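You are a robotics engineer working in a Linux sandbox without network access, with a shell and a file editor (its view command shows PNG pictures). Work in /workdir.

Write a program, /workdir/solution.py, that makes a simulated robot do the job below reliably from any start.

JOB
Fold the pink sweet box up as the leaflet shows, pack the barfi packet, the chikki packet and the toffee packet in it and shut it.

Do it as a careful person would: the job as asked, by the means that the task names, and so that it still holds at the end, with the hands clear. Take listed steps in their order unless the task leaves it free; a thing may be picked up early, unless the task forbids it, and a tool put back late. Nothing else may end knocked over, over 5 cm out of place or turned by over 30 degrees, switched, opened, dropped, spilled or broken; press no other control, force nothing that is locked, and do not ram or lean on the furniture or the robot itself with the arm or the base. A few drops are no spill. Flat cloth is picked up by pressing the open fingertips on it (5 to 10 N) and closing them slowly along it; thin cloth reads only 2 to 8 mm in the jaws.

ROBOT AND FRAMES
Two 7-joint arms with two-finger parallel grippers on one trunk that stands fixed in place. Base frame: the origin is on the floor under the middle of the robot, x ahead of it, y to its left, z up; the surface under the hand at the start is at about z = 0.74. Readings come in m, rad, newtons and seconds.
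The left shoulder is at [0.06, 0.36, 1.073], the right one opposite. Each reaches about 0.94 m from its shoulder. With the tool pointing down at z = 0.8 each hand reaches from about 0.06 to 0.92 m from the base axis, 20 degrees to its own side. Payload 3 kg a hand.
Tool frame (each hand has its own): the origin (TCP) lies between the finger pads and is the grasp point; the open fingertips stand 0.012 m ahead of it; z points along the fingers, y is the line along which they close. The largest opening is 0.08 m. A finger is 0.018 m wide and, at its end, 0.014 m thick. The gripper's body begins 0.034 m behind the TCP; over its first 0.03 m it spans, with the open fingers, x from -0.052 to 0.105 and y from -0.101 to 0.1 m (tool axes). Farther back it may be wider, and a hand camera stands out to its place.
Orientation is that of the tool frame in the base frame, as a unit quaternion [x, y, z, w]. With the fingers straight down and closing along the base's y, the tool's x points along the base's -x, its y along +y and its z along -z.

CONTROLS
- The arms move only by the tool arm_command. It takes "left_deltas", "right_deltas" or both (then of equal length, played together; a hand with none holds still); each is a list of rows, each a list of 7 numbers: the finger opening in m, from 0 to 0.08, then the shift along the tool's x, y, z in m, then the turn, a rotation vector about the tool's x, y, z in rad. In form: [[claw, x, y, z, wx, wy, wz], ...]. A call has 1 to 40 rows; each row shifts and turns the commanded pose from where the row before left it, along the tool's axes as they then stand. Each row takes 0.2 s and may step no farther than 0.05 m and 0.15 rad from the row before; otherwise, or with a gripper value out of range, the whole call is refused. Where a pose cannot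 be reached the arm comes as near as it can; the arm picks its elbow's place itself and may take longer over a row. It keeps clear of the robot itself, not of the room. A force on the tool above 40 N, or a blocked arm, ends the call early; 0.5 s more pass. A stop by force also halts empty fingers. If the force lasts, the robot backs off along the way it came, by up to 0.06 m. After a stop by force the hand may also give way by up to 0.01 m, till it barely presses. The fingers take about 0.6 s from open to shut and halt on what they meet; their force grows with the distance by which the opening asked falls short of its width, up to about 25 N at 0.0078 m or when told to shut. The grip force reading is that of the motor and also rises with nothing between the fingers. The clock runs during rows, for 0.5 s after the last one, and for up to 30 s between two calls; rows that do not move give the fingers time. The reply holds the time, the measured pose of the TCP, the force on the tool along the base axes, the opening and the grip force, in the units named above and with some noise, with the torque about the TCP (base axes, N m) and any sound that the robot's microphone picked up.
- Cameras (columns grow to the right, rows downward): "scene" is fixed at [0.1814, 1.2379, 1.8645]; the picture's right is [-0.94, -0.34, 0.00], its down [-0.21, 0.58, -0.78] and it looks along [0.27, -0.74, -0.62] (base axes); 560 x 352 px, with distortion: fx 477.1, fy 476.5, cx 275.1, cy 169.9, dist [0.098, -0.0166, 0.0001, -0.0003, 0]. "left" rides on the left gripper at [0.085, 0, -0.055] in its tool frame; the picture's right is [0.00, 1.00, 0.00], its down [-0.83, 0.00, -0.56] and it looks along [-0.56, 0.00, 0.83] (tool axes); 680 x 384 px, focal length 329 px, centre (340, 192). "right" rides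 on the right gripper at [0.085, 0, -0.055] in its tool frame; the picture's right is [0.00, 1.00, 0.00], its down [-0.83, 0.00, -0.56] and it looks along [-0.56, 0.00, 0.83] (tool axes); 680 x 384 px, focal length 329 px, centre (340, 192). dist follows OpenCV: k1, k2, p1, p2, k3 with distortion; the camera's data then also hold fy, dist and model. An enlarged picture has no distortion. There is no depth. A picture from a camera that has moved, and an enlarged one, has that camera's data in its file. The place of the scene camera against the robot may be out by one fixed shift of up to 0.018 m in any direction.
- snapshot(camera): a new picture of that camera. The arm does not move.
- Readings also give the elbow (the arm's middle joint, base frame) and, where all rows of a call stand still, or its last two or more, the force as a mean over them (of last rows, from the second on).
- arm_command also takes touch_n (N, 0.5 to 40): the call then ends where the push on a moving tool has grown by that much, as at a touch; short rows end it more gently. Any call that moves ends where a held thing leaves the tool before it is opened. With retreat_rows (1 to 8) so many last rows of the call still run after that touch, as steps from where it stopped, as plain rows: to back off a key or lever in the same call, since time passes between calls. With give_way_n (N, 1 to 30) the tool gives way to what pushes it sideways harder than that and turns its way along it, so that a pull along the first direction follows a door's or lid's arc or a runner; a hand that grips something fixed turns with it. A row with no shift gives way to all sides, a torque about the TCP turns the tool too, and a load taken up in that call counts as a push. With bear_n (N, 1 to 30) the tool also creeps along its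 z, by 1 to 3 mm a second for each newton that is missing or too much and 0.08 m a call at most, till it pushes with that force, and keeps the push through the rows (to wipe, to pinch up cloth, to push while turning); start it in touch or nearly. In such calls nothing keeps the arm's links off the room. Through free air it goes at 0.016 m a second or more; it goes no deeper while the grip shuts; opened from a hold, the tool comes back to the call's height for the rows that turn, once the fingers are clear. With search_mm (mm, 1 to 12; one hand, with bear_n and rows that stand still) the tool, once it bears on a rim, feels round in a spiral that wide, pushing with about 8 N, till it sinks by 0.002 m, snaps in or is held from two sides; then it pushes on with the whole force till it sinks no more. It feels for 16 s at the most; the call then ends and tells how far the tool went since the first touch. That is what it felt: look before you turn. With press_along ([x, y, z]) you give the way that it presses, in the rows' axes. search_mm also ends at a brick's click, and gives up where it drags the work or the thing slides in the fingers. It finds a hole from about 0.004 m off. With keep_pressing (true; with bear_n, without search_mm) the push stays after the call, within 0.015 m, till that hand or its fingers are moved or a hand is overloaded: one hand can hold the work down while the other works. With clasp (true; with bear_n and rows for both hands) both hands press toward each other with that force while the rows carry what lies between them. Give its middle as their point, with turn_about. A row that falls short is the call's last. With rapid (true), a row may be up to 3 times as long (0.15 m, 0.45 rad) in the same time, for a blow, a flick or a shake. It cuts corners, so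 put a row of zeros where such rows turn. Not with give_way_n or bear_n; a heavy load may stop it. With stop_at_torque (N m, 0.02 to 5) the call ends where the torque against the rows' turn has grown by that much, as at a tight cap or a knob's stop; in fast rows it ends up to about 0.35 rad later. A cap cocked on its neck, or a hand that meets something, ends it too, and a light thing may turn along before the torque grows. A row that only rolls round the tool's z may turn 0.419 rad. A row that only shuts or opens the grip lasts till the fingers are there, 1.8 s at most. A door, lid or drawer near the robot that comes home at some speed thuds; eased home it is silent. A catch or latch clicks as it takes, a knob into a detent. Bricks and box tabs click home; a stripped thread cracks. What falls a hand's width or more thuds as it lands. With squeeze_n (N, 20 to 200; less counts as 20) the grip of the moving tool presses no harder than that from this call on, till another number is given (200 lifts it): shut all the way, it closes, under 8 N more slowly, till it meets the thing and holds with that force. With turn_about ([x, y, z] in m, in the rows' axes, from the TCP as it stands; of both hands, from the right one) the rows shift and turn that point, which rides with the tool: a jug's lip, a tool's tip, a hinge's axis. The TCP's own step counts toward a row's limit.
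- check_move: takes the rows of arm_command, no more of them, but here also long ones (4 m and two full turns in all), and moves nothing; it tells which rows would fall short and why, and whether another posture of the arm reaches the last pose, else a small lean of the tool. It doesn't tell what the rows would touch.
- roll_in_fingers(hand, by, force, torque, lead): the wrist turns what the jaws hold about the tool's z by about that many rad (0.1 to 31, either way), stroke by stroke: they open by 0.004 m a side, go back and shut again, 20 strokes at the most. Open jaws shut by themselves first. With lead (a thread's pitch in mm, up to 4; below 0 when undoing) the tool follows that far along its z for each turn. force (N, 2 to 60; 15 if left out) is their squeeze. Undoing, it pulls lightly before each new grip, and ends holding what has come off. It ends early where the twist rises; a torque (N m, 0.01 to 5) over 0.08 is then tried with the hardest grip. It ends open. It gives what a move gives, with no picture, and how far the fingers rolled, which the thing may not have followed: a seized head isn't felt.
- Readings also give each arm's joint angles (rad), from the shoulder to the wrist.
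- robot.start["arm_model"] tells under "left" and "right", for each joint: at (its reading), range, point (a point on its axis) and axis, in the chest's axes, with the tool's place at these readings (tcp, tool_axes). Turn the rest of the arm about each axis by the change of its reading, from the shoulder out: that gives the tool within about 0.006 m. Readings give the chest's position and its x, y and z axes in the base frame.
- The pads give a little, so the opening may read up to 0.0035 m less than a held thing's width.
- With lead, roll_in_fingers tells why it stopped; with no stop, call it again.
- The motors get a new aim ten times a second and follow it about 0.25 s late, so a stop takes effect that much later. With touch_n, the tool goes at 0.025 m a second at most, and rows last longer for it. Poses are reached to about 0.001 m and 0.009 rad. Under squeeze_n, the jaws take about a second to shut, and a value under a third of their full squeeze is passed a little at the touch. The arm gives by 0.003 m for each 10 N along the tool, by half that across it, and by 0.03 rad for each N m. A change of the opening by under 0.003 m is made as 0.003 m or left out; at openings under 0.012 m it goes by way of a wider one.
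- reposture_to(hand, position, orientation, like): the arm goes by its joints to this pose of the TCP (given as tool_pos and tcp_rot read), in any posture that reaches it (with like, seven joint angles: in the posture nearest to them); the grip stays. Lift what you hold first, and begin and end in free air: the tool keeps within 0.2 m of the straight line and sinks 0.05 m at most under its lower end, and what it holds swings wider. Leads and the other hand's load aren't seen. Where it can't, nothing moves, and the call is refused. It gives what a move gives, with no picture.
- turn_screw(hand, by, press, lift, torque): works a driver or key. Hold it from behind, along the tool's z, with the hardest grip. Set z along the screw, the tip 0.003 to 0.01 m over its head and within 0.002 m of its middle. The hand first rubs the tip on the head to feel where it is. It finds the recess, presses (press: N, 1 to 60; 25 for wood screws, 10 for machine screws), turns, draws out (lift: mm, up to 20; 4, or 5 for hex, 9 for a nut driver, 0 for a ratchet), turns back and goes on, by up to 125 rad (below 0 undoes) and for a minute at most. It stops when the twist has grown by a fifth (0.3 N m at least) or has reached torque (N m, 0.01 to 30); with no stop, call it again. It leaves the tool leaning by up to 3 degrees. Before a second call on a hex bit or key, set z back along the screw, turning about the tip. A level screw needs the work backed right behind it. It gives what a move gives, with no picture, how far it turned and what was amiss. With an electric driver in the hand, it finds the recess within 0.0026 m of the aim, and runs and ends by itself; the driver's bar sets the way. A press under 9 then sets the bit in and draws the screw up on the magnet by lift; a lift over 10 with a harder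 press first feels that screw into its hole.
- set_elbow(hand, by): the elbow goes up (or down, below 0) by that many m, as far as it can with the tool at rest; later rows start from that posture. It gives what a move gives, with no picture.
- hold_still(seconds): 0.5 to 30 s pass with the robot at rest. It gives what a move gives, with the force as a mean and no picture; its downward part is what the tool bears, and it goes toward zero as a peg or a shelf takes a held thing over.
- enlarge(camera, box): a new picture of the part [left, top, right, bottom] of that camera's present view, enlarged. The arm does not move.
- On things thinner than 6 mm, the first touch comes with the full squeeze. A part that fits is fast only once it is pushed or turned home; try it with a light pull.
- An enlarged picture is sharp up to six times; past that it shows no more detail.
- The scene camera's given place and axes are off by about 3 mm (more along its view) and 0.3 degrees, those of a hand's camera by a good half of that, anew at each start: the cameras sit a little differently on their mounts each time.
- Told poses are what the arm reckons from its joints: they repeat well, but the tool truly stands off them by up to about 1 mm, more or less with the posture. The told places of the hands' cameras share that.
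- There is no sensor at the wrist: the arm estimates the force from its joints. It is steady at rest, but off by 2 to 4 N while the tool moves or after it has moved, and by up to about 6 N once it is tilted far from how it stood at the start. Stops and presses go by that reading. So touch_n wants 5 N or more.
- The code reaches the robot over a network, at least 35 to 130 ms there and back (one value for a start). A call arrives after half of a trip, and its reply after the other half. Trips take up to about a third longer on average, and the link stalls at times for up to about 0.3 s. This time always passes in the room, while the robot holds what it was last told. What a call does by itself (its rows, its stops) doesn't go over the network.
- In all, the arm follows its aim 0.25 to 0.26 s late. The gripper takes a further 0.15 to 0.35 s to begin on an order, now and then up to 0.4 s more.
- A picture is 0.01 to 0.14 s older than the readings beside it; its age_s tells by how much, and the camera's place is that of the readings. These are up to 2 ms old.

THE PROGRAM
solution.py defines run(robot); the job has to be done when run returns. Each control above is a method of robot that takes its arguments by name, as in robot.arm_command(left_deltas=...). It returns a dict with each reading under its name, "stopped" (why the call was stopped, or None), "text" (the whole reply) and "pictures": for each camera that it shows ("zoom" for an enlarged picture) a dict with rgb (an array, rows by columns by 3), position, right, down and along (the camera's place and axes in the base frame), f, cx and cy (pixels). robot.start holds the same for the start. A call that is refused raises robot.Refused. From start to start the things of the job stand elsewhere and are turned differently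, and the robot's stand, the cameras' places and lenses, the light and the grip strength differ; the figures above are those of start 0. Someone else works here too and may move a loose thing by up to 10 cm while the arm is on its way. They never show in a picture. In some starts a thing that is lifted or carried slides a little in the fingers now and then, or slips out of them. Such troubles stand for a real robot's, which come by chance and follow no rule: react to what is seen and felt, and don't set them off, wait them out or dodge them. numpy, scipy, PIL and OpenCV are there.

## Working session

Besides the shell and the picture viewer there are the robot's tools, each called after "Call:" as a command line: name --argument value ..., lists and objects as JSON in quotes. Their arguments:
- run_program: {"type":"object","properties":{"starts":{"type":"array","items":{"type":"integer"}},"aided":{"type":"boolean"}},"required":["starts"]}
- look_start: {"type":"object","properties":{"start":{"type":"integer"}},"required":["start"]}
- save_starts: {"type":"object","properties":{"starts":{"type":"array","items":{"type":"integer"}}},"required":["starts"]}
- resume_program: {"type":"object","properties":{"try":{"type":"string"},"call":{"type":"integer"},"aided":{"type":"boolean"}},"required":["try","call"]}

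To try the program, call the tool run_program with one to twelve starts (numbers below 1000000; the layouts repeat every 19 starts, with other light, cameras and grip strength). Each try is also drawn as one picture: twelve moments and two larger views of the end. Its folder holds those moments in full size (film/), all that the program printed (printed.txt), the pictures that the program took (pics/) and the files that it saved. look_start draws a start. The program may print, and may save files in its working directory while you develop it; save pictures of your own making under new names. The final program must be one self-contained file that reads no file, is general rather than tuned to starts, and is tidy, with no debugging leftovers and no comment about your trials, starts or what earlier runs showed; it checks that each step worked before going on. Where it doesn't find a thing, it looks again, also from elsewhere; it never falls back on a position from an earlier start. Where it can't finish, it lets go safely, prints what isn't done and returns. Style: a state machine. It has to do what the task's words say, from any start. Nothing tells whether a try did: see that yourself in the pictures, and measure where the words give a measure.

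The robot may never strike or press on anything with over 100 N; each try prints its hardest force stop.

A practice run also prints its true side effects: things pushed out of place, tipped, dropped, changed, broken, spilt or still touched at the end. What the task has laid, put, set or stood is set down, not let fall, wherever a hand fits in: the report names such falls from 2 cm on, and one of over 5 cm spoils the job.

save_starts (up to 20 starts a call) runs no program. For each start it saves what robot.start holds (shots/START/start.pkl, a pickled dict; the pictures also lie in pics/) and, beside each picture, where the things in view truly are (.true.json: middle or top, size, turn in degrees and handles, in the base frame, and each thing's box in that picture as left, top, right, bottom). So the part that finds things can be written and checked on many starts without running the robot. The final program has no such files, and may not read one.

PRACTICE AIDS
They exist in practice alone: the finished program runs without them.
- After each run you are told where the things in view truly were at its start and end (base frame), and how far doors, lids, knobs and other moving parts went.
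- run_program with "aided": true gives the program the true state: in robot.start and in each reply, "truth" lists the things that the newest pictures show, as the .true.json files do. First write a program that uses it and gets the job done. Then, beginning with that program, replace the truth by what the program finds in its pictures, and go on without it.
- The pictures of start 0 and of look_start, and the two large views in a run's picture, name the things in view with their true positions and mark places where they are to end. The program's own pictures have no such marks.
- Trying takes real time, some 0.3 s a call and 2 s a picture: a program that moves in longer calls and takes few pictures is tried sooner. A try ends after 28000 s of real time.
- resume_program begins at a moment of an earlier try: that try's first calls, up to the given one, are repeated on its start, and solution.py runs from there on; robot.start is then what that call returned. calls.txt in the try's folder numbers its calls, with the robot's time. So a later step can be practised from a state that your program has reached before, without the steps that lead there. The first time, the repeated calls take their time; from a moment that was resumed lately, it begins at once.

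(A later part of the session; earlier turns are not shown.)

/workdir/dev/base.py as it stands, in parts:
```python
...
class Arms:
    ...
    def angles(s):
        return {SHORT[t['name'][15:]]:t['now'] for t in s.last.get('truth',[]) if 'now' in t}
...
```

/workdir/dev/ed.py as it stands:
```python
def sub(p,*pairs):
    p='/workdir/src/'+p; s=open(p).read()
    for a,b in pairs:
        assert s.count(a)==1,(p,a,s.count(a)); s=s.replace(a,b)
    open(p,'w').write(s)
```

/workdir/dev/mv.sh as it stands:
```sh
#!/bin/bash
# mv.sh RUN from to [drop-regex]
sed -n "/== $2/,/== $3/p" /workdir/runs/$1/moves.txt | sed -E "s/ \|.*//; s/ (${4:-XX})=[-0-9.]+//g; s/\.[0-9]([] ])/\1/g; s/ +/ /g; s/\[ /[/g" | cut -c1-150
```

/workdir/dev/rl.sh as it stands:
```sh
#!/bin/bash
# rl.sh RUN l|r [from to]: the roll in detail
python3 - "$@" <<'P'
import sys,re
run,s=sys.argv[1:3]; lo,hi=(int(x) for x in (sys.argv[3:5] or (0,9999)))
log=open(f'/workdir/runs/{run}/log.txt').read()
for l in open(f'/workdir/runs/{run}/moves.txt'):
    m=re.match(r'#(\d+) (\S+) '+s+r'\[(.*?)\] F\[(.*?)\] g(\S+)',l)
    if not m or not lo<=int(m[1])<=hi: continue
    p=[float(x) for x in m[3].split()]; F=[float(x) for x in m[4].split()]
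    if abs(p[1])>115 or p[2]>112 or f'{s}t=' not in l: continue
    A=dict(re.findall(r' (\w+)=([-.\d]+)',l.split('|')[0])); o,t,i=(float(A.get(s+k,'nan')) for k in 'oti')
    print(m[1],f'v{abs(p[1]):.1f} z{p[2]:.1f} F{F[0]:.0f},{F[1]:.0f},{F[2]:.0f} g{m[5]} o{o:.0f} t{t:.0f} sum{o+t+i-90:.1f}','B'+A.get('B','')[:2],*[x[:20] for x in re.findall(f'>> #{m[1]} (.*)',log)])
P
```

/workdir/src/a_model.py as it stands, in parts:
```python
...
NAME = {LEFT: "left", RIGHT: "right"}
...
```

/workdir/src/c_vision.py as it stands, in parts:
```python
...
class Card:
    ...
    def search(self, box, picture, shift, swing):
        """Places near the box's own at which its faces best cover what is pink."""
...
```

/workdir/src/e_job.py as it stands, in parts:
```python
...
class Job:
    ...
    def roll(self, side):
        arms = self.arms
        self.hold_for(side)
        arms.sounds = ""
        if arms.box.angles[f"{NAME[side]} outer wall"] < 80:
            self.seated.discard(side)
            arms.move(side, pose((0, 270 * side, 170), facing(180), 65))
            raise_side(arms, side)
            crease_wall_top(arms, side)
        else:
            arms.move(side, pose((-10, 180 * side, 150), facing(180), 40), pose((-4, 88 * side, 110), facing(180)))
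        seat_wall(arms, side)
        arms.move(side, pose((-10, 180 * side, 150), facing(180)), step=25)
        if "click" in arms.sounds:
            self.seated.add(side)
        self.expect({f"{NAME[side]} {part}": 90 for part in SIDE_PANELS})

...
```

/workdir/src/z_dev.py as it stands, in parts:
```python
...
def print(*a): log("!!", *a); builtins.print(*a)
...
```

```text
truly, at the end (base frame, m): pink sweet box right wall top middle [0.551, 0.073, 0.813], turned to 89.0 degrees (shut 90.0, open 0.0); pink sweet box left wall top middle [0.548, 0.254, 0.813], turned to 89.8 degrees (shut 90.0, open 0.0); pink sweet box right lid wing middle [0.552, 0.082, 0.785], turned to 91.7 degrees (shut 90.0, open 0.0); pink sweet box right outer wall middle [0.551, 0.07, 0.777], turned to 89.6 degrees (shut 90.0, open 0.0); pink sweet box left lid wing middle [0.55, 0.245, 0.785], turned to 90.0 degrees (shut 90.0, open 0.0); pink sweet box left outer wall middle [0.548, 0.257, 0.777], turned to 89.6 degrees (shut 90.0, open 0.0); pink sweet box right inner wall middle [0.551, 0.077, 0.778], turned to 90.4 degrees (shut 90.0, open 0.0); pink sweet box left inner wall middle [0.548, 0.25, 0.778], turned to 89.7 degrees (shut 90.0, open 0.0); pink sweet box lid middle [0.55, 0.163, 0.811], turned to 90.3 degrees (shut 90.0, open 0.0); pink sweet box back wall middle [0.603, 0.164, 0.777], turned to 91.1 degrees (shut 90.0, open 0.0); pink sweet box tuck flap middle [0.498, 0.163, 0.778], turned to 89.3 degrees (shut 90.0, open 0.0); pink sweet box front wall middle [0.495, 0.163, 0.777], turned to 89.3 degrees (shut 90.0, open 0.0); sweets board middle [0.598, -0.281, 0.745], turned -38.0 degrees; sweet box leaflet middle [0.945, 0.023, 0.873], turned -90.0 degrees
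truly, parts that move: pink sweet box left back ear turns from 90 (shut) to 0 (open) degrees: 0 at the start, -29.3 to 147.2 on the way, 89.5 at the end; pink sweet box left lid wing turns from 90 (shut) to 0 (open) degrees: 0 at the start, -1.4 to 153.3 on the way, 90 at the end; pink sweet box back wall turns from 90 (shut) to 0 (open) degrees: -0 at the start, -0 to 148.7 on the way, 91.1 at the end; pink sweet box lid turns from 90 (shut) to 0 (open) degrees: -0 at the start, -106.8 to 90.3 on the way, 90.3 at the end; pink sweet box left outer wall turns from 90 (shut) to 0 (open) degrees: -0 at the start, -0 to 90.3 on the way, 89.6 at the end; pink sweet box left wall top turns from 90 (shut) to 0 (open) degrees: 0 at the start, 0 to 99.3 on the way, 89.8 at the end; pink sweet box tuck flap turns from 90 (shut) to 0 (open) degrees: -0 at the start, -1.7 to 129.6 on the way, 89.3 at the end; pink sweet box left inner wall turns from 90 (shut) to 0 (open) degrees: 0 at the start, 0 to 109.9 on the way, 89.7 at the end
The box is packed and shut.

start 49: the program ran to its end; ended at 937 s after 547 calls; force stops 0; side effects: none; picture: runs/060_start49/film.png
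truly, at the start (base frame, m): pink sweet box middle [0.427, 0.113, 0.741], turned -72.0 degrees; barfi packet middle [0.688, -0.272, 0.758], turned 96.0 degrees; pink sweet box inside top [0.431, 0.114, 0.743], turned -72.0 degrees; chikki packet middle [0.603, -0.281, 0.758], turned 96.0 degrees; toffee packet middle [0.518, -0.29, 0.758], turned 96.0 degrees; pink sweet box back wall middle [0.512, 0.141, 0.741], turned to -0.0 degrees (shut 90.0, open 0.0); pink sweet box right back ear middle [0.547, 0.032, 0.741], turned to 0.0 degrees (shut 90.0, open 0.0); pink sweet box lid middle [0.595, 0.169, 0.741], turned to -0.0 degrees (shut 90.0, open 0.0); pink sweet box right lid wing middle [0.629, 0.066, 0.741], turned to 0.0 degrees (shut 90.0, open 0.0); sweets board middle [0.603, -0.281, 0.745], turned 96.0 degrees; pink sweet box right outer wall middle [0.468, -0.01, 0.741], turned to -0.0 degrees (shut 90.0, open 0.0); pink sweet box left back ear middle [0.474, 0.249, 0.741], turned to 0.0 degrees (shut 90.0, open 0.0); pink sweet box right wall top middle [0.48, -0.047, 0.741], turned to 0.0 degrees (shut 90.0, open 0.0); pink sweet box left lid wing middle [0.561, 0.271, 0.741], turned to 0.0 degrees (shut 90.0, open 0.0); pink sweet box tuck flap middle [0.675, 0.195, 0.741], turned to -0.0 degrees (shut 90.0, open 0.0); pink sweet box front wall middle [0.342, 0.084, 0.741], turned to 0.0 degrees (shut 90.0, open 0.0)
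truly, at the end (base frame, m): pink sweet box right wall top middle [0.529, 0.07, 0.813], turned to 89.7 degrees (shut 90.0, open 0.0); pink sweet box left wall top middle [0.516, 0.25, 0.813], turned to 90.2 degrees (shut 90.0, open 0.0); pink sweet box right lid wing middle [0.531, 0.078, 0.784], turned to 90.4 degrees (shut 90.0, open 0.0); pink sweet box right outer wall middle [0.53, 0.066, 0.777], turned to 89.6 degrees (shut 90.0, open 0.0); pink sweet box left lid wing middle [0.519, 0.242, 0.784], turned to 89.8 degrees (shut 90.0, open 0.0); pink sweet box left outer wall middle [0.516, 0.253, 0.777], turned to 89.6 degrees (shut 90.0, open 0.0); pink sweet box right inner wall middle [0.529, 0.073, 0.778], turned to 89.7 degrees (shut 90.0, open 0.0); pink sweet box left inner wall middle [0.516, 0.246, 0.778], turned to 89.2 degrees (shut 90.0, open 0.0); pink sweet box lid middle [0.523, 0.16, 0.811], turned to 91.1 degrees (shut 90.0, open 0.0); pink sweet box back wall middle [0.576, 0.164, 0.777], turned to 91.0 degrees (shut 90.0, open 0.0); pink sweet box tuck flap middle [0.472, 0.156, 0.777], turned to 88.6 degrees (shut 90.0, open 0.0); pink sweet box front wall middle [0.469, 0.156, 0.777], turned to 89.3 degrees (shut 90.0, open 0.0); sweets board middle [0.603, -0.281, 0.745], turned 96.0 degrees; sweet box leaflet middle [0.844, 0.064, 0.873], turned -105.0 degrees
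truly, parts that move: pink sweet box back wall turns from 90 (shut) to 0 (open) degrees: -0 at the start, -0 to 148.7 on the way, 91 at the end; pink sweet box right back ear turns from 90 (shut) to 0 (open) degrees: 0 at the start, -29.5 to 147.7 on the way, 89.5 at the end; pink sweet box lid turns from 90 (shut) to 0 (open) degrees: -0 at the start, -106.1 to 91.1 on the way, 91.1 at the end; pink sweet box right lid wing turns from 90 (shut) to 0 (open) degrees: 0 at the start, -1.6 to 157.3 on the way, 90.4 at the end; pink sweet box right outer wall turns from 90 (shut) to 0 (open) degrees: -0 at the start, -0.1 to 90.4 on the way, 89.6 at the end; pink sweet box left back ear turns from 90 (shut) to 0 (open) degrees: 0 at the start, -29.5 to 145.8 on the way, 89.5 at the end; pink sweet box right wall top turns from 90 (shut) to 0 (open) degrees: 0 at the start, -0.3 to 99.4 on the way, 89.7 at the end; pink sweet box left lid wing turns from 90 (shut) to 0 (open) degrees: 0 at the start, -1.4 to 152.8 on the way, 89.8 at the end
The box is packed and shut.

start 69: the program ran to its end; ended at 870 s after 533 calls; force stops 0; side effects: none; picture: runs/060_start69/film.png
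truly, at the start (base frame, m): pink sweet box middle [0.421, 0.148, 0.741], turned -83.0 degrees; barfi packet middle [0.682, -0.28, 0.758], turned 98.0 degrees; pink sweet box inside top [0.425, 0.148, 0.743], turned -83.0 degrees; chikki packet middle [0.598, -0.291, 0.758], turned 98.0 degrees; toffee packet middle [0.513, -0.302, 0.758], turned 98.0 degrees; sweets board middle [0.598, -0.291, 0.745], turned 98.0 degrees; pink sweet box lid middle [0.597, 0.17, 0.741], turned to -0.0 degrees (shut 90.0, open 0.0); pink sweet box left lid wing middle [0.583, 0.277, 0.741], turned to 0.0 degrees (shut 90.0, open 0.0); pink sweet box tuck flap middle [0.681, 0.181, 0.741], turned to -0.0 degrees (shut 90.0, open 0.0); pink sweet box back wall middle [0.51, 0.159, 0.741], turned to -0.0 degrees (shut 90.0, open 0.0); pink sweet box left back ear middle [0.494, 0.272, 0.741], turned to 0.0 degrees (shut 90.0, open 0.0); pink sweet box right lid wing middle [0.61, 0.063, 0.741], turned to 0.0 degrees (shut 90.0, open 0.0); pink sweet box right back ear middle [0.523, 0.046, 0.741], turned to 0.0 degrees (shut 90.0, open 0.0); pink sweet box left outer wall middle [0.405, 0.276, 0.741], turned to -0.0 degrees (shut 90.0, open 0.0); pink sweet box right inner wall middle [0.447, -0.057, 0.741], turned to 0.0 degrees (shut 90.0, open 0.0); sweet box leaflet middle [0.894, 0.102, 0.873], turned -93.0 degrees
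truly, at the end (base frame, m): pink sweet box right wall top middle [0.553, 0.072, 0.813], turned to 89.7 degrees (shut 90.0, open 0.0); pink sweet box left wall top middle [0.548, 0.252, 0.813], turned to 90.1 degrees (shut 90.0, open 0.0); pink sweet box right outer wall middle [0.553, 0.069, 0.777], turned to 89.6 degrees (shut 90.0, open 0.0); pink sweet box right lid wing middle [0.554, 0.081, 0.784], turned to 92.1 degrees (shut 90.0, open 0.0); pink sweet box left lid wing middle [0.55, 0.244, 0.784], turned to 90.0 degrees (shut 90.0, open 0.0); pink sweet box left outer wall middle [0.548, 0.256, 0.777], turned to 89.6 degrees (shut 90.0, open 0.0); pink sweet box right inner wall middle [0.553, 0.076, 0.778], turned to 89.7 degrees (shut 90.0, open 0.0); pink sweet box left inner wall middle [0.548, 0.248, 0.778], turned to 89.3 degrees (shut 90.0, open 0.0); pink sweet box lid middle [0.551, 0.162, 0.81], turned to 91.5 degrees (shut 90.0, open 0.0); pink sweet box back wall middle [0.604, 0.163, 0.777], turned to 91.0 degrees (shut 90.0, open 0.0); pink sweet box front wall middle [0.496, 0.161, 0.777], turned to 89.3 degrees (shut 90.0, open 0.0); sweets board middle [0.598, -0.291, 0.745], turned 98.0 degrees; sweet box leaflet middle [0.894, 0.102, 0.873], turned -93.0 degrees
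truly, parts that move: pink sweet box lid turns from 90 (shut) to 0 (open) degrees: -0 at the start, -107.7 to 91.5 on the way, 91.5 at the end; pink sweet box left lid wing turns from 90 (shut) to 0 (open) degrees: 0 at the start, -1 to 153.1 on the way, 90 at the end; pink sweet box tuck flap turns from 90 (shut) to 0 (open) degrees: -0 at the start, -1.1 to 129.9 on the way, 88.1 at the end; pink sweet box back wall turns from 90 (shut) to 0 (open) degrees: -0 at the start, -0 to 149.1 on the way, 91 at the end; pink sweet box left back ear turns from 90 (shut) to 0 (open) degrees: 0 at the start, -30.8 to 148.9 on the way, 89.5 at the end; pink sweet box right lid wing turns from 90 (shut) to 0 (open) degrees: 0 at the start, -1.5 to 156.7 on the way, 92.1 at the end; pink sweet box right back ear turns from 90 (shut) to 0 (open) degrees: 0 at the start, -30.8 to 146.5 on the way, 89.5 at the end; pink sweet box left outer wall turns from 90 (shut) to 0 (open) degrees: -0 at the start, -0 to 90.4 on the way, 89.6 at the end
The box is packed and shut.

start 51: the program ran to its end; ended at 911 s after 532 calls; force stops 0; side effects: none; picture: runs/060_start51/film.png
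truly, at the start (base frame, m): pink sweet box middle [0.431, 0.059, 0.741], turned -72.0 degrees; barfi packet middle [0.515, -0.452, 0.758], turned -55.0 degrees; pink sweet box inside top [0.435, 0.06, 0.743], turned -72.0 degrees; chikki packet middle [0.585, -0.404, 0.758], turned -55.0 degrees; toffee packet middle [0.655, -0.355, 0.758], turned -55.0 degrees; sweets board middle [0.585, -0.404, 0.745], turned -55.0 degrees; pink sweet box front wall middle [0.346, 0.031, 0.741], turned to 0.0 degrees (shut 90.0, open 0.0); pink sweet box back wall middle [0.516, 0.087, 0.741], turned to -0.0 degrees (shut 90.0, open 0.0); pink sweet box right front ear middle [0.383, -0.077, 0.741], turned to -0.0 degrees (shut 90.0, open 0.0); pink sweet box right outer wall middle [0.472, -0.064, 0.741], turned to -0.0 degrees (shut 90.0, open 0.0); pink sweet box left front ear middle [0.312, 0.139, 0.741], turned to -0.0 degrees (shut 90.0, open 0.0); pink sweet box left outer wall middle [0.391, 0.181, 0.741], turned to -0.0 degrees (shut 90.0, open 0.0); pink sweet box right back ear middle [0.551, -0.022, 0.741], turned to 0.0 degrees (shut 90.0, open 0.0); pink sweet box right wall top middle [0.484, -0.101, 0.741], turned to 0.0 degrees (shut 90.0, open 0.0); pink sweet box left back ear middle [0.479, 0.195, 0.741], turned to 0.0 degrees (shut 90.0, open 0.0); pink sweet box left wall top middle [0.378, 0.218, 0.741], turned to 0.0 degrees (shut 90.0, open 0.0)
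truly, at the end (base frame, m): pink sweet box right wall top middle [0.526, 0.074, 0.813], turned to 89.9 degrees (shut 90.0, open 0.0); pink sweet box left wall top middle [0.519, 0.255, 0.812], turned to 90.4 degrees (shut 90.0, open 0.0); pink sweet box right lid wing middle [0.527, 0.083, 0.785], turned to 90.1 degrees (shut 90.0, open 0.0); pink sweet box right outer wall middle [0.526, 0.071, 0.777], turned to 89.6 degrees (shut 90.0, open 0.0); pink sweet box left lid wing middle [0.521, 0.246, 0.785], turned to 90.9 degrees (shut 90.0, open 0.0); pink sweet box left outer wall middle [0.519, 0.258, 0.777], turned to 89.6 degrees (shut 90.0, open 0.0); pink sweet box right inner wall middle [0.526, 0.078, 0.778], turned to 89.6 degrees (shut 90.0, open 0.0); pink sweet box left inner wall middle [0.519, 0.251, 0.778], turned to 89.0 degrees (shut 90.0, open 0.0); pink sweet box lid middle [0.523, 0.165, 0.812], turned to 89.8 degrees (shut 90.0, open 0.0); pink sweet box back wall middle [0.576, 0.167, 0.777], turned to 91.0 degrees (shut 90.0, open 0.0); pink sweet box tuck flap middle [0.471, 0.163, 0.779], turned to 89.9 degrees (shut 90.0, open 0.0); pink sweet box front wall middle [0.468, 0.162, 0.777], turned to 89.3 degrees (shut 90.0, open 0.0); sweet box leaflet middle [0.842, -0.02, 0.873], turned -90.0 degrees; sweets board middle [0.585, -0.404, 0.745], turned -55.0 degrees
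truly, parts that move: pink sweet box front wall turns from 90 (shut) to 0 (open) degrees: 0 at the start, 0 to 139.9 on the way, 89.3 at the end; pink sweet box back wall turns from 90 (shut) to 0 (open) degrees: -0 at the start, -0 to 148.3 on the way, 91 at the end; pink sweet box right front ear turns from 90 (shut) to 0 (open) degrees: -0 at the start, -7 to 148.6 on the way, 89.5 at the end; pink sweet box right outer wall turns from 90 (shut) to 0 (open) degrees: -0 at the start, -0.2 to 90.4 on the way, 89.6 at the end; pink sweet box left front ear turns from 90 (shut) to 0 (open) degrees: -0 at the start, -7 to 148.1 on the way, 89.5 at the end; pink sweet box left outer wall turns from 90 (shut) to 0 (open) degrees: -0 at the start, -0 to 90.4 on the way, 89.6 at the end; pink sweet box right back ear turns from 90 (shut) to 0 (open) degrees: 0 at the start, -27.8 to 147.6 on the way, 89.5 at the end; pink sweet box right wall top turns from 90 (shut) to 0 (open) degrees: 0 at the start, -0.2 to 99.3 on the way, 89.9 at the end
The box is packed and shut.

start 54: the program ran to its end; ended at 858 s after 611 calls; force stops 2, the hardest at 41 N; side effects: none; picture: runs/060_start54/film.png
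truly, at the start (base frame, m): pink sweet box middle [0.422, 0.163, 0.741], turned -70.0 degrees; barfi packet middle [0.586, -0.14, 0.758], turned 177.0 degrees; pink sweet box inside top [0.426, 0.164, 0.743], turned -70.0 degrees; chikki packet middle [0.582, -0.225, 0.758], turned 177.0 degrees; toffee packet middle [0.577, -0.31, 0.758], turned 177.0 degrees; sweets board middle [0.582, -0.225, 0.745], turned 177.0 degrees; pink sweet box back wall middle [0.506, 0.193, 0.741], turned to -0.0 degrees (shut 90.0, open 0.0); pink sweet box lid middle [0.589, 0.223, 0.741], turned to -0.0 degrees (shut 90.0, open 0.0); pink sweet box left lid wing middle [0.551, 0.325, 0.741], turned to 0.0 degrees (shut 90.0, open 0.0); pink sweet box left back ear middle [0.466, 0.3, 0.741], turned to 0.0 degrees (shut 90.0, open 0.0); pink sweet box tuck flap middle [0.668, 0.252, 0.741], turned to -0.0 degrees (shut 90.0, open 0.0); pink sweet box right lid wing middle [0.625, 0.121, 0.741], turned to 0.0 degrees (shut 90.0, open 0.0); pink sweet box right back ear middle [0.544, 0.086, 0.741], turned to 0.0 degrees (shut 90.0, open 0.0); pink sweet box left outer wall middle [0.378, 0.284, 0.741], turned to -0.0 degrees (shut 90.0, open 0.0); pink sweet box right inner wall middle [0.492, -0.031, 0.741], turned to 0.0 degrees (shut 90.0, open 0.0); pink sweet box left wall top middle [0.365, 0.321, 0.741], turned to 0.0 degrees (shut 90.0, open 0.0)
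truly, at the end (base frame, m): pink sweet box middle [0.576, 0.185, 0.741], turned -89.0 degrees; barfi packet middle [0.586, -0.14, 0.758], turned 177.0 degrees; pink sweet box inside top [0.58, 0.185, 0.743], turned -89.0 degrees; chikki packet middle [0.582, -0.225, 0.758], turned 177.0 degrees; toffee packet middle [0.577, -0.31, 0.758], turned 177.0 degrees; pink sweet box left lid wing middle [0.63, 0.294, 0.864], turned to 1.2 degrees (shut 90.0, open 0.0); pink sweet box right lid wing middle [0.635, 0.078, 0.864], turned to -1.2 degrees (shut 90.0, open 0.0); pink sweet box left wall top middle [0.575, 0.275, 0.812], turned to 90.6 degrees (shut 90.0, open 0.0); pink sweet box tuck flap middle [0.633, 0.186, 0.949], turned to 0.6 degrees (shut 90.0, open 0.0); pink sweet box left outer wall middle [0.575, 0.279, 0.777], turned to 89.6 degrees (shut 90.0, open 0.0); pink sweet box right back ear middle [0.608, 0.094, 0.776], turned to 84.7 degrees (shut 90.0, open 0.0); pink sweet box left back ear middle [0.606, 0.276, 0.776], turned to 89.5 degrees (shut 90.0, open 0.0); pink sweet box left inner wall middle [0.575, 0.272, 0.778], turned to 88.8 degrees (shut 90.0, open 0.0); pink sweet box right front ear middle [0.547, 0.092, 0.776], turned to 83.9 degrees (shut 90.0, open 0.0); pink sweet box left front ear middle [0.545, 0.275, 0.776], turned to 89.5 degrees (shut 90.0, open 0.0); pink sweet box lid middle [0.632, 0.186, 0.865], turned to 0.5 degrees (shut 90.0, open 0.0)
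truly, parts that move: pink sweet box back wall turns from 90 (shut) to 0 (open) degrees: -0 at the start, -0 to 149.4 on the way, 88.7 at the end; pink sweet box lid turns from 90 (shut) to 0 (open) degrees: -0 at the start, -0.4 to 9 on the way, 0.5 at the end; pink sweet box left lid wing turns from 90 (shut) to 0 (open) degrees: 0 at the start, -1.2 to 6.7 on the way, 1.2 at the end; pink sweet box left back ear turns from 90 (shut) to 0 (open) degrees: 0 at the start, -32.3 to 146.2 on the way, 89.5 at the end; pink sweet box tuck flap turns from 90 (shut) to 0 (open) degrees: -0 at the start, -0 to 1.9 on the way, 0.6 at the end; pink sweet box right lid wing turns from 90 (shut) to 0 (open) degrees: 0 at the start, -1.4 to 0 on the way, -1.2 at the end; pink sweet box right back ear turns from 90 (shut) to 0 (open) degrees: 0 at the start, -32.3 to 145.6 on the way, 84.7 at the end; pink sweet box left outer wall turns from 90 (shut) to 0 (open) degrees: -0 at the start, -0 to 90.4 on the way, 89.6 at the end
roll the left wall: a move was stopped: stopped in row 1 (right hand): the force on the tool passed its limit at 40 N (the readings are from after the stop); the commanded pose is now the measured one
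roll the left wall: a move was stopped: stopped in row 1 (left hand): the force on the tool passed its limit at 41 N (the readings are from after the stop); the commanded pose is now the measured one
Not done: roll the left wall and what follows.

start 47: the program ran to its end; ended at 940 s after 548 calls; force stops 0; side effects: none; picture: runs/060_start47/film.png
truly, at the start (base frame, m): pink sweet box middle [0.506, 0.162, 0.741], turned -46.0 degrees; barfi packet middle [0.426, -0.218, 0.758], turned -147.0 degrees; pink sweet box inside top [0.509, 0.165, 0.743], turned -46.0 degrees; chikki packet middle [0.472, -0.29, 0.758], turned -147.0 degrees; toffee packet middle [0.518, -0.361, 0.758], turned -147.0 degrees; sweets board middle [0.472, -0.29, 0.745], turned -147.0 degrees; sweet box leaflet middle [0.84, 0.029, 0.873], turned -99.0 degrees; pink sweet box right back ear middle [0.649, 0.141, 0.741], turned to 0.0 degrees (shut 90.0, open 0.0); pink sweet box right outer wall middle [0.596, 0.069, 0.741], turned to -0.0 degrees (shut 90.0, open 0.0); pink sweet box right lid wing middle [0.709, 0.207, 0.741], turned to 0.0 degrees (shut 90.0, open 0.0); pink sweet box right wall top middle [0.623, 0.041, 0.741], turned to 0.0 degrees (shut 90.0, open 0.0); pink sweet box right inner wall middle [0.649, 0.013, 0.741], turned to 0.0 degrees (shut 90.0, open 0.0); pink sweet box back wall middle [0.571, 0.224, 0.741], turned to -0.0 degrees (shut 90.0, open 0.0); pink sweet box lid middle [0.635, 0.285, 0.741], turned to -0.0 degrees (shut 90.0, open 0.0); pink sweet box right front ear middle [0.522, 0.019, 0.741], turned to -0.0 degrees (shut 90.0, open 0.0); pink sweet box tuck flap middle [0.695, 0.343, 0.741], turned to -0.0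 degrees (shut 90.0, open 0.0)
truly, at the end (base frame, m): pink sweet box right wall top middle [0.533, 0.069, 0.813], turned to 90.0 degrees (shut 90.0, open 0.0); pink sweet box left wall top middle [0.526, 0.25, 0.813], turned to 89.4 degrees (shut 90.0, open 0.0); pink sweet box right lid wing middle [0.534, 0.078, 0.785], turned to 90.2 degrees (shut 90.0, open 0.0); pink sweet box right outer wall middle [0.534, 0.066, 0.777], turned to 89.6 degrees (shut 90.0, open 0.0); pink sweet box left lid wing middle [0.528, 0.241, 0.785], turned to 90.1 degrees (shut 90.0, open 0.0); pink sweet box left outer wall middle [0.526, 0.253, 0.777], turned to 89.6 degrees (shut 90.0, open 0.0); pink sweet box right inner wall middle [0.533, 0.073, 0.778], turned to 89.4 degrees (shut 90.0, open 0.0); pink sweet box left inner wall middle [0.526, 0.246, 0.778], turned to 90.1 degrees (shut 90.0, open 0.0); pink sweet box lid middle [0.53, 0.159, 0.811], turned to 90.4 degrees (shut 90.0, open 0.0); pink sweet box back wall middle [0.583, 0.162, 0.777], turned to 91.0 degrees (shut 90.0, open 0.0); pink sweet box tuck flap middle [0.478, 0.157, 0.778], turned to 89.3 degrees (shut 90.0, open 0.0); pink sweet box front wall middle [0.475, 0.157, 0.777], turned to 89.3 degrees (shut 90.0, open 0.0); sweet box leaflet middle [0.84, 0.029, 0.873], turned -99.0 degrees; sweets board middle [0.472, -0.29, 0.745], turned -147.0 degrees
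truly, parts that move: pink sweet box right back ear turns from 90 (shut) to 0 (open) degrees: 0 at the start, -28.9 to 146.8 on the way, 89.5 at the end; pink sweet box right outer wall turns from 90 (shut) to 0 (open) degrees: -0 at the start, -0 to 90.4 on the way, 89.6 at the end; pink sweet box right lid wing turns from 90 (shut) to 0 (open) degrees: 0 at the start, -1.5 to 153.5 on the way, 90.2 at the end; pink sweet box right wall top turns from 90 (shut) to 0 (open) degrees: 0 at the start, -0.3 to 99.4 on the way, 90 at the end; pink sweet box right inner wall turns from 90 (shut) to 0 (open) degrees: 0 at the start, 0 to 100 on the way, 89.4 at the end; pink sweet box back wall turns from 90 (shut) to 0 (open) degrees: -0 at the start, -0 to 148.6 on the way, 91 at the end; pink sweet box lid turns from 90 (shut) to 0 (open) degrees: -0 at the start, -106.8 to 90.4 on the way, 90.4 at the end; pink sweet box right front ear turns from 90 (shut) to 0 (open) degrees: -0 at the start, -9.5 to 148.7 on the way, 89.5 at the end
The box is packed and shut.

start 74: the program ran to its end; ended at 898 s after 549 calls; force stops 0; side effects: none; picture: runs/060_start74/film.png
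truly, at the start (base frame, m): pink sweet box middle [0.508, 0.132, 0.741], turned -109.0 degrees; barfi packet middle [0.49, -0.208, 0.758], turned -139.0 degrees; pink sweet box inside top [0.512, 0.131, 0.743], turned -109.0 degrees; chikki packet middle [0.545, -0.272, 0.758], turned -139.0 degrees; toffee packet middle [0.601, -0.336, 0.758], turned -139.0 degrees; sweets board middle [0.545, -0.272, 0.745], turned -139.0 degrees; pink sweet box left back ear middle [0.628, 0.212, 0.741], turned to 0.0 degrees (shut 90.0, open 0.0); pink sweet box left lid wing middle [0.71, 0.178, 0.741], turned to 0.0 degrees (shut 90.0, open 0.0); pink sweet box left outer wall middle [0.549, 0.254, 0.741], turned to -0.0 degrees (shut 90.0, open 0.0); pink sweet box left wall top middle [0.561, 0.291, 0.741], turned to 0.0 degrees (shut 90.0, open 0.0); pink sweet box left inner wall middle [0.573, 0.327, 0.741], turned to 0.0 degrees (shut 90.0, open 0.0); pink sweet box back wall middle [0.593, 0.103, 0.741], turned to -0.0 degrees (shut 90.0, open 0.0); pink sweet box lid middle [0.676, 0.075, 0.741], turned to -0.0 degrees (shut 90.0, open 0.0); pink sweet box left front ear middle [0.461, 0.268, 0.741], turned to -0.0 degrees (shut 90.0, open 0.0); pink sweet box tuck flap middle [0.756, 0.048, 0.741], turned to -0.0 degrees (shut 90.0, open 0.0); pink sweet box front wall middle [0.423, 0.16, 0.741], turned to 0.0 degrees (shut 90.0, open 0.0)
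truly, at the end (base frame, m): pink sweet box right wall top middle [0.558, 0.069, 0.813], turned to 89.0 degrees (shut 90.0, open 0.0); pink sweet box left wall top middle [0.546, 0.249, 0.813], turned to 88.9 degrees (shut 90.0, open 0.0); pink sweet box right lid wing middle [0.559, 0.078, 0.785], turned to 91.5 degrees (shut 90.0, open 0.0); pink sweet box right outer wall middle [0.558, 0.066, 0.777], turned to 89.6 degrees (shut 90.0, open 0.0); pink sweet box left lid wing middle [0.548, 0.241, 0.784], turned to 89.7 degrees (shut 90.0, open 0.0); pink sweet box left outer wall middle [0.545, 0.253, 0.777], turned to 89.6 degrees (shut 90.0, open 0.0); pink sweet box right inner wall middle [0.557, 0.073, 0.778], turned to 90.4 degrees (shut 90.0, open 0.0); pink sweet box left inner wall middle [0.546, 0.246, 0.778], turned to 90.5 degrees (shut 90.0, open 0.0); pink sweet box lid middle [0.552, 0.159, 0.811], turned to 90.8 degrees (shut 90.0, open 0.0); pink sweet box back wall middle [0.605, 0.163, 0.777], turned to 91.0 degrees (shut 90.0, open 0.0); pink sweet box tuck flap middle [0.5, 0.156, 0.777], turned to 88.8 degrees (shut 90.0, open 0.0); pink sweet box front wall middle [0.497, 0.156, 0.777], turned to 89.3 degrees (shut 90.0, open 0.0); sweets board middle [0.545, -0.272, 0.745], turned -139.0 degrees; sweet box leaflet middle [0.929, -0.017, 0.873], turned -105.0 degrees
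truly, parts that move: pink sweet box left back ear turns from 90 (shut) to 0 (open) degrees: 0 at the start, -28.9 to 145.7 on the way, 89.5 at the end; pink sweet box left lid wing turns from 90 (shut) to 0 (open) degrees: 0 at the start, -1.5 to 156.3 on the way, 89.7 at the end; pink sweet box left outer wall turns from 90 (shut) to 0 (open) degrees: -0 at the start, -0 to 90.4 on the way, 89.6 at the end; pink sweet box left wall top turns from 90 (shut) to 0 (open) degrees: 0 at the start, 0 to 90.2 on the way, 88.9 at the end; pink sweet box left inner wall turns from 90 (shut) to 0 (open) degrees: 0 at the start, 0 to 109.7 on the way, 90.5 at the end; pink sweet box back wall turns from 90 (shut) to 0 (open) degrees: -0 at the start, -0 to 148.6 on the way, 91 at the end; pink sweet box lid turns from 90 (shut) to 0 (open) degrees: -0 at the start, -106.2 to 90.8 on the way, 90.8 at the end; pink sweet box left front ear turns from 90 (shut) to 0 (open) degrees: -0 at the start, -9 to 146.1 on the way, 89.5 at the end
The box is packed and shut.
```

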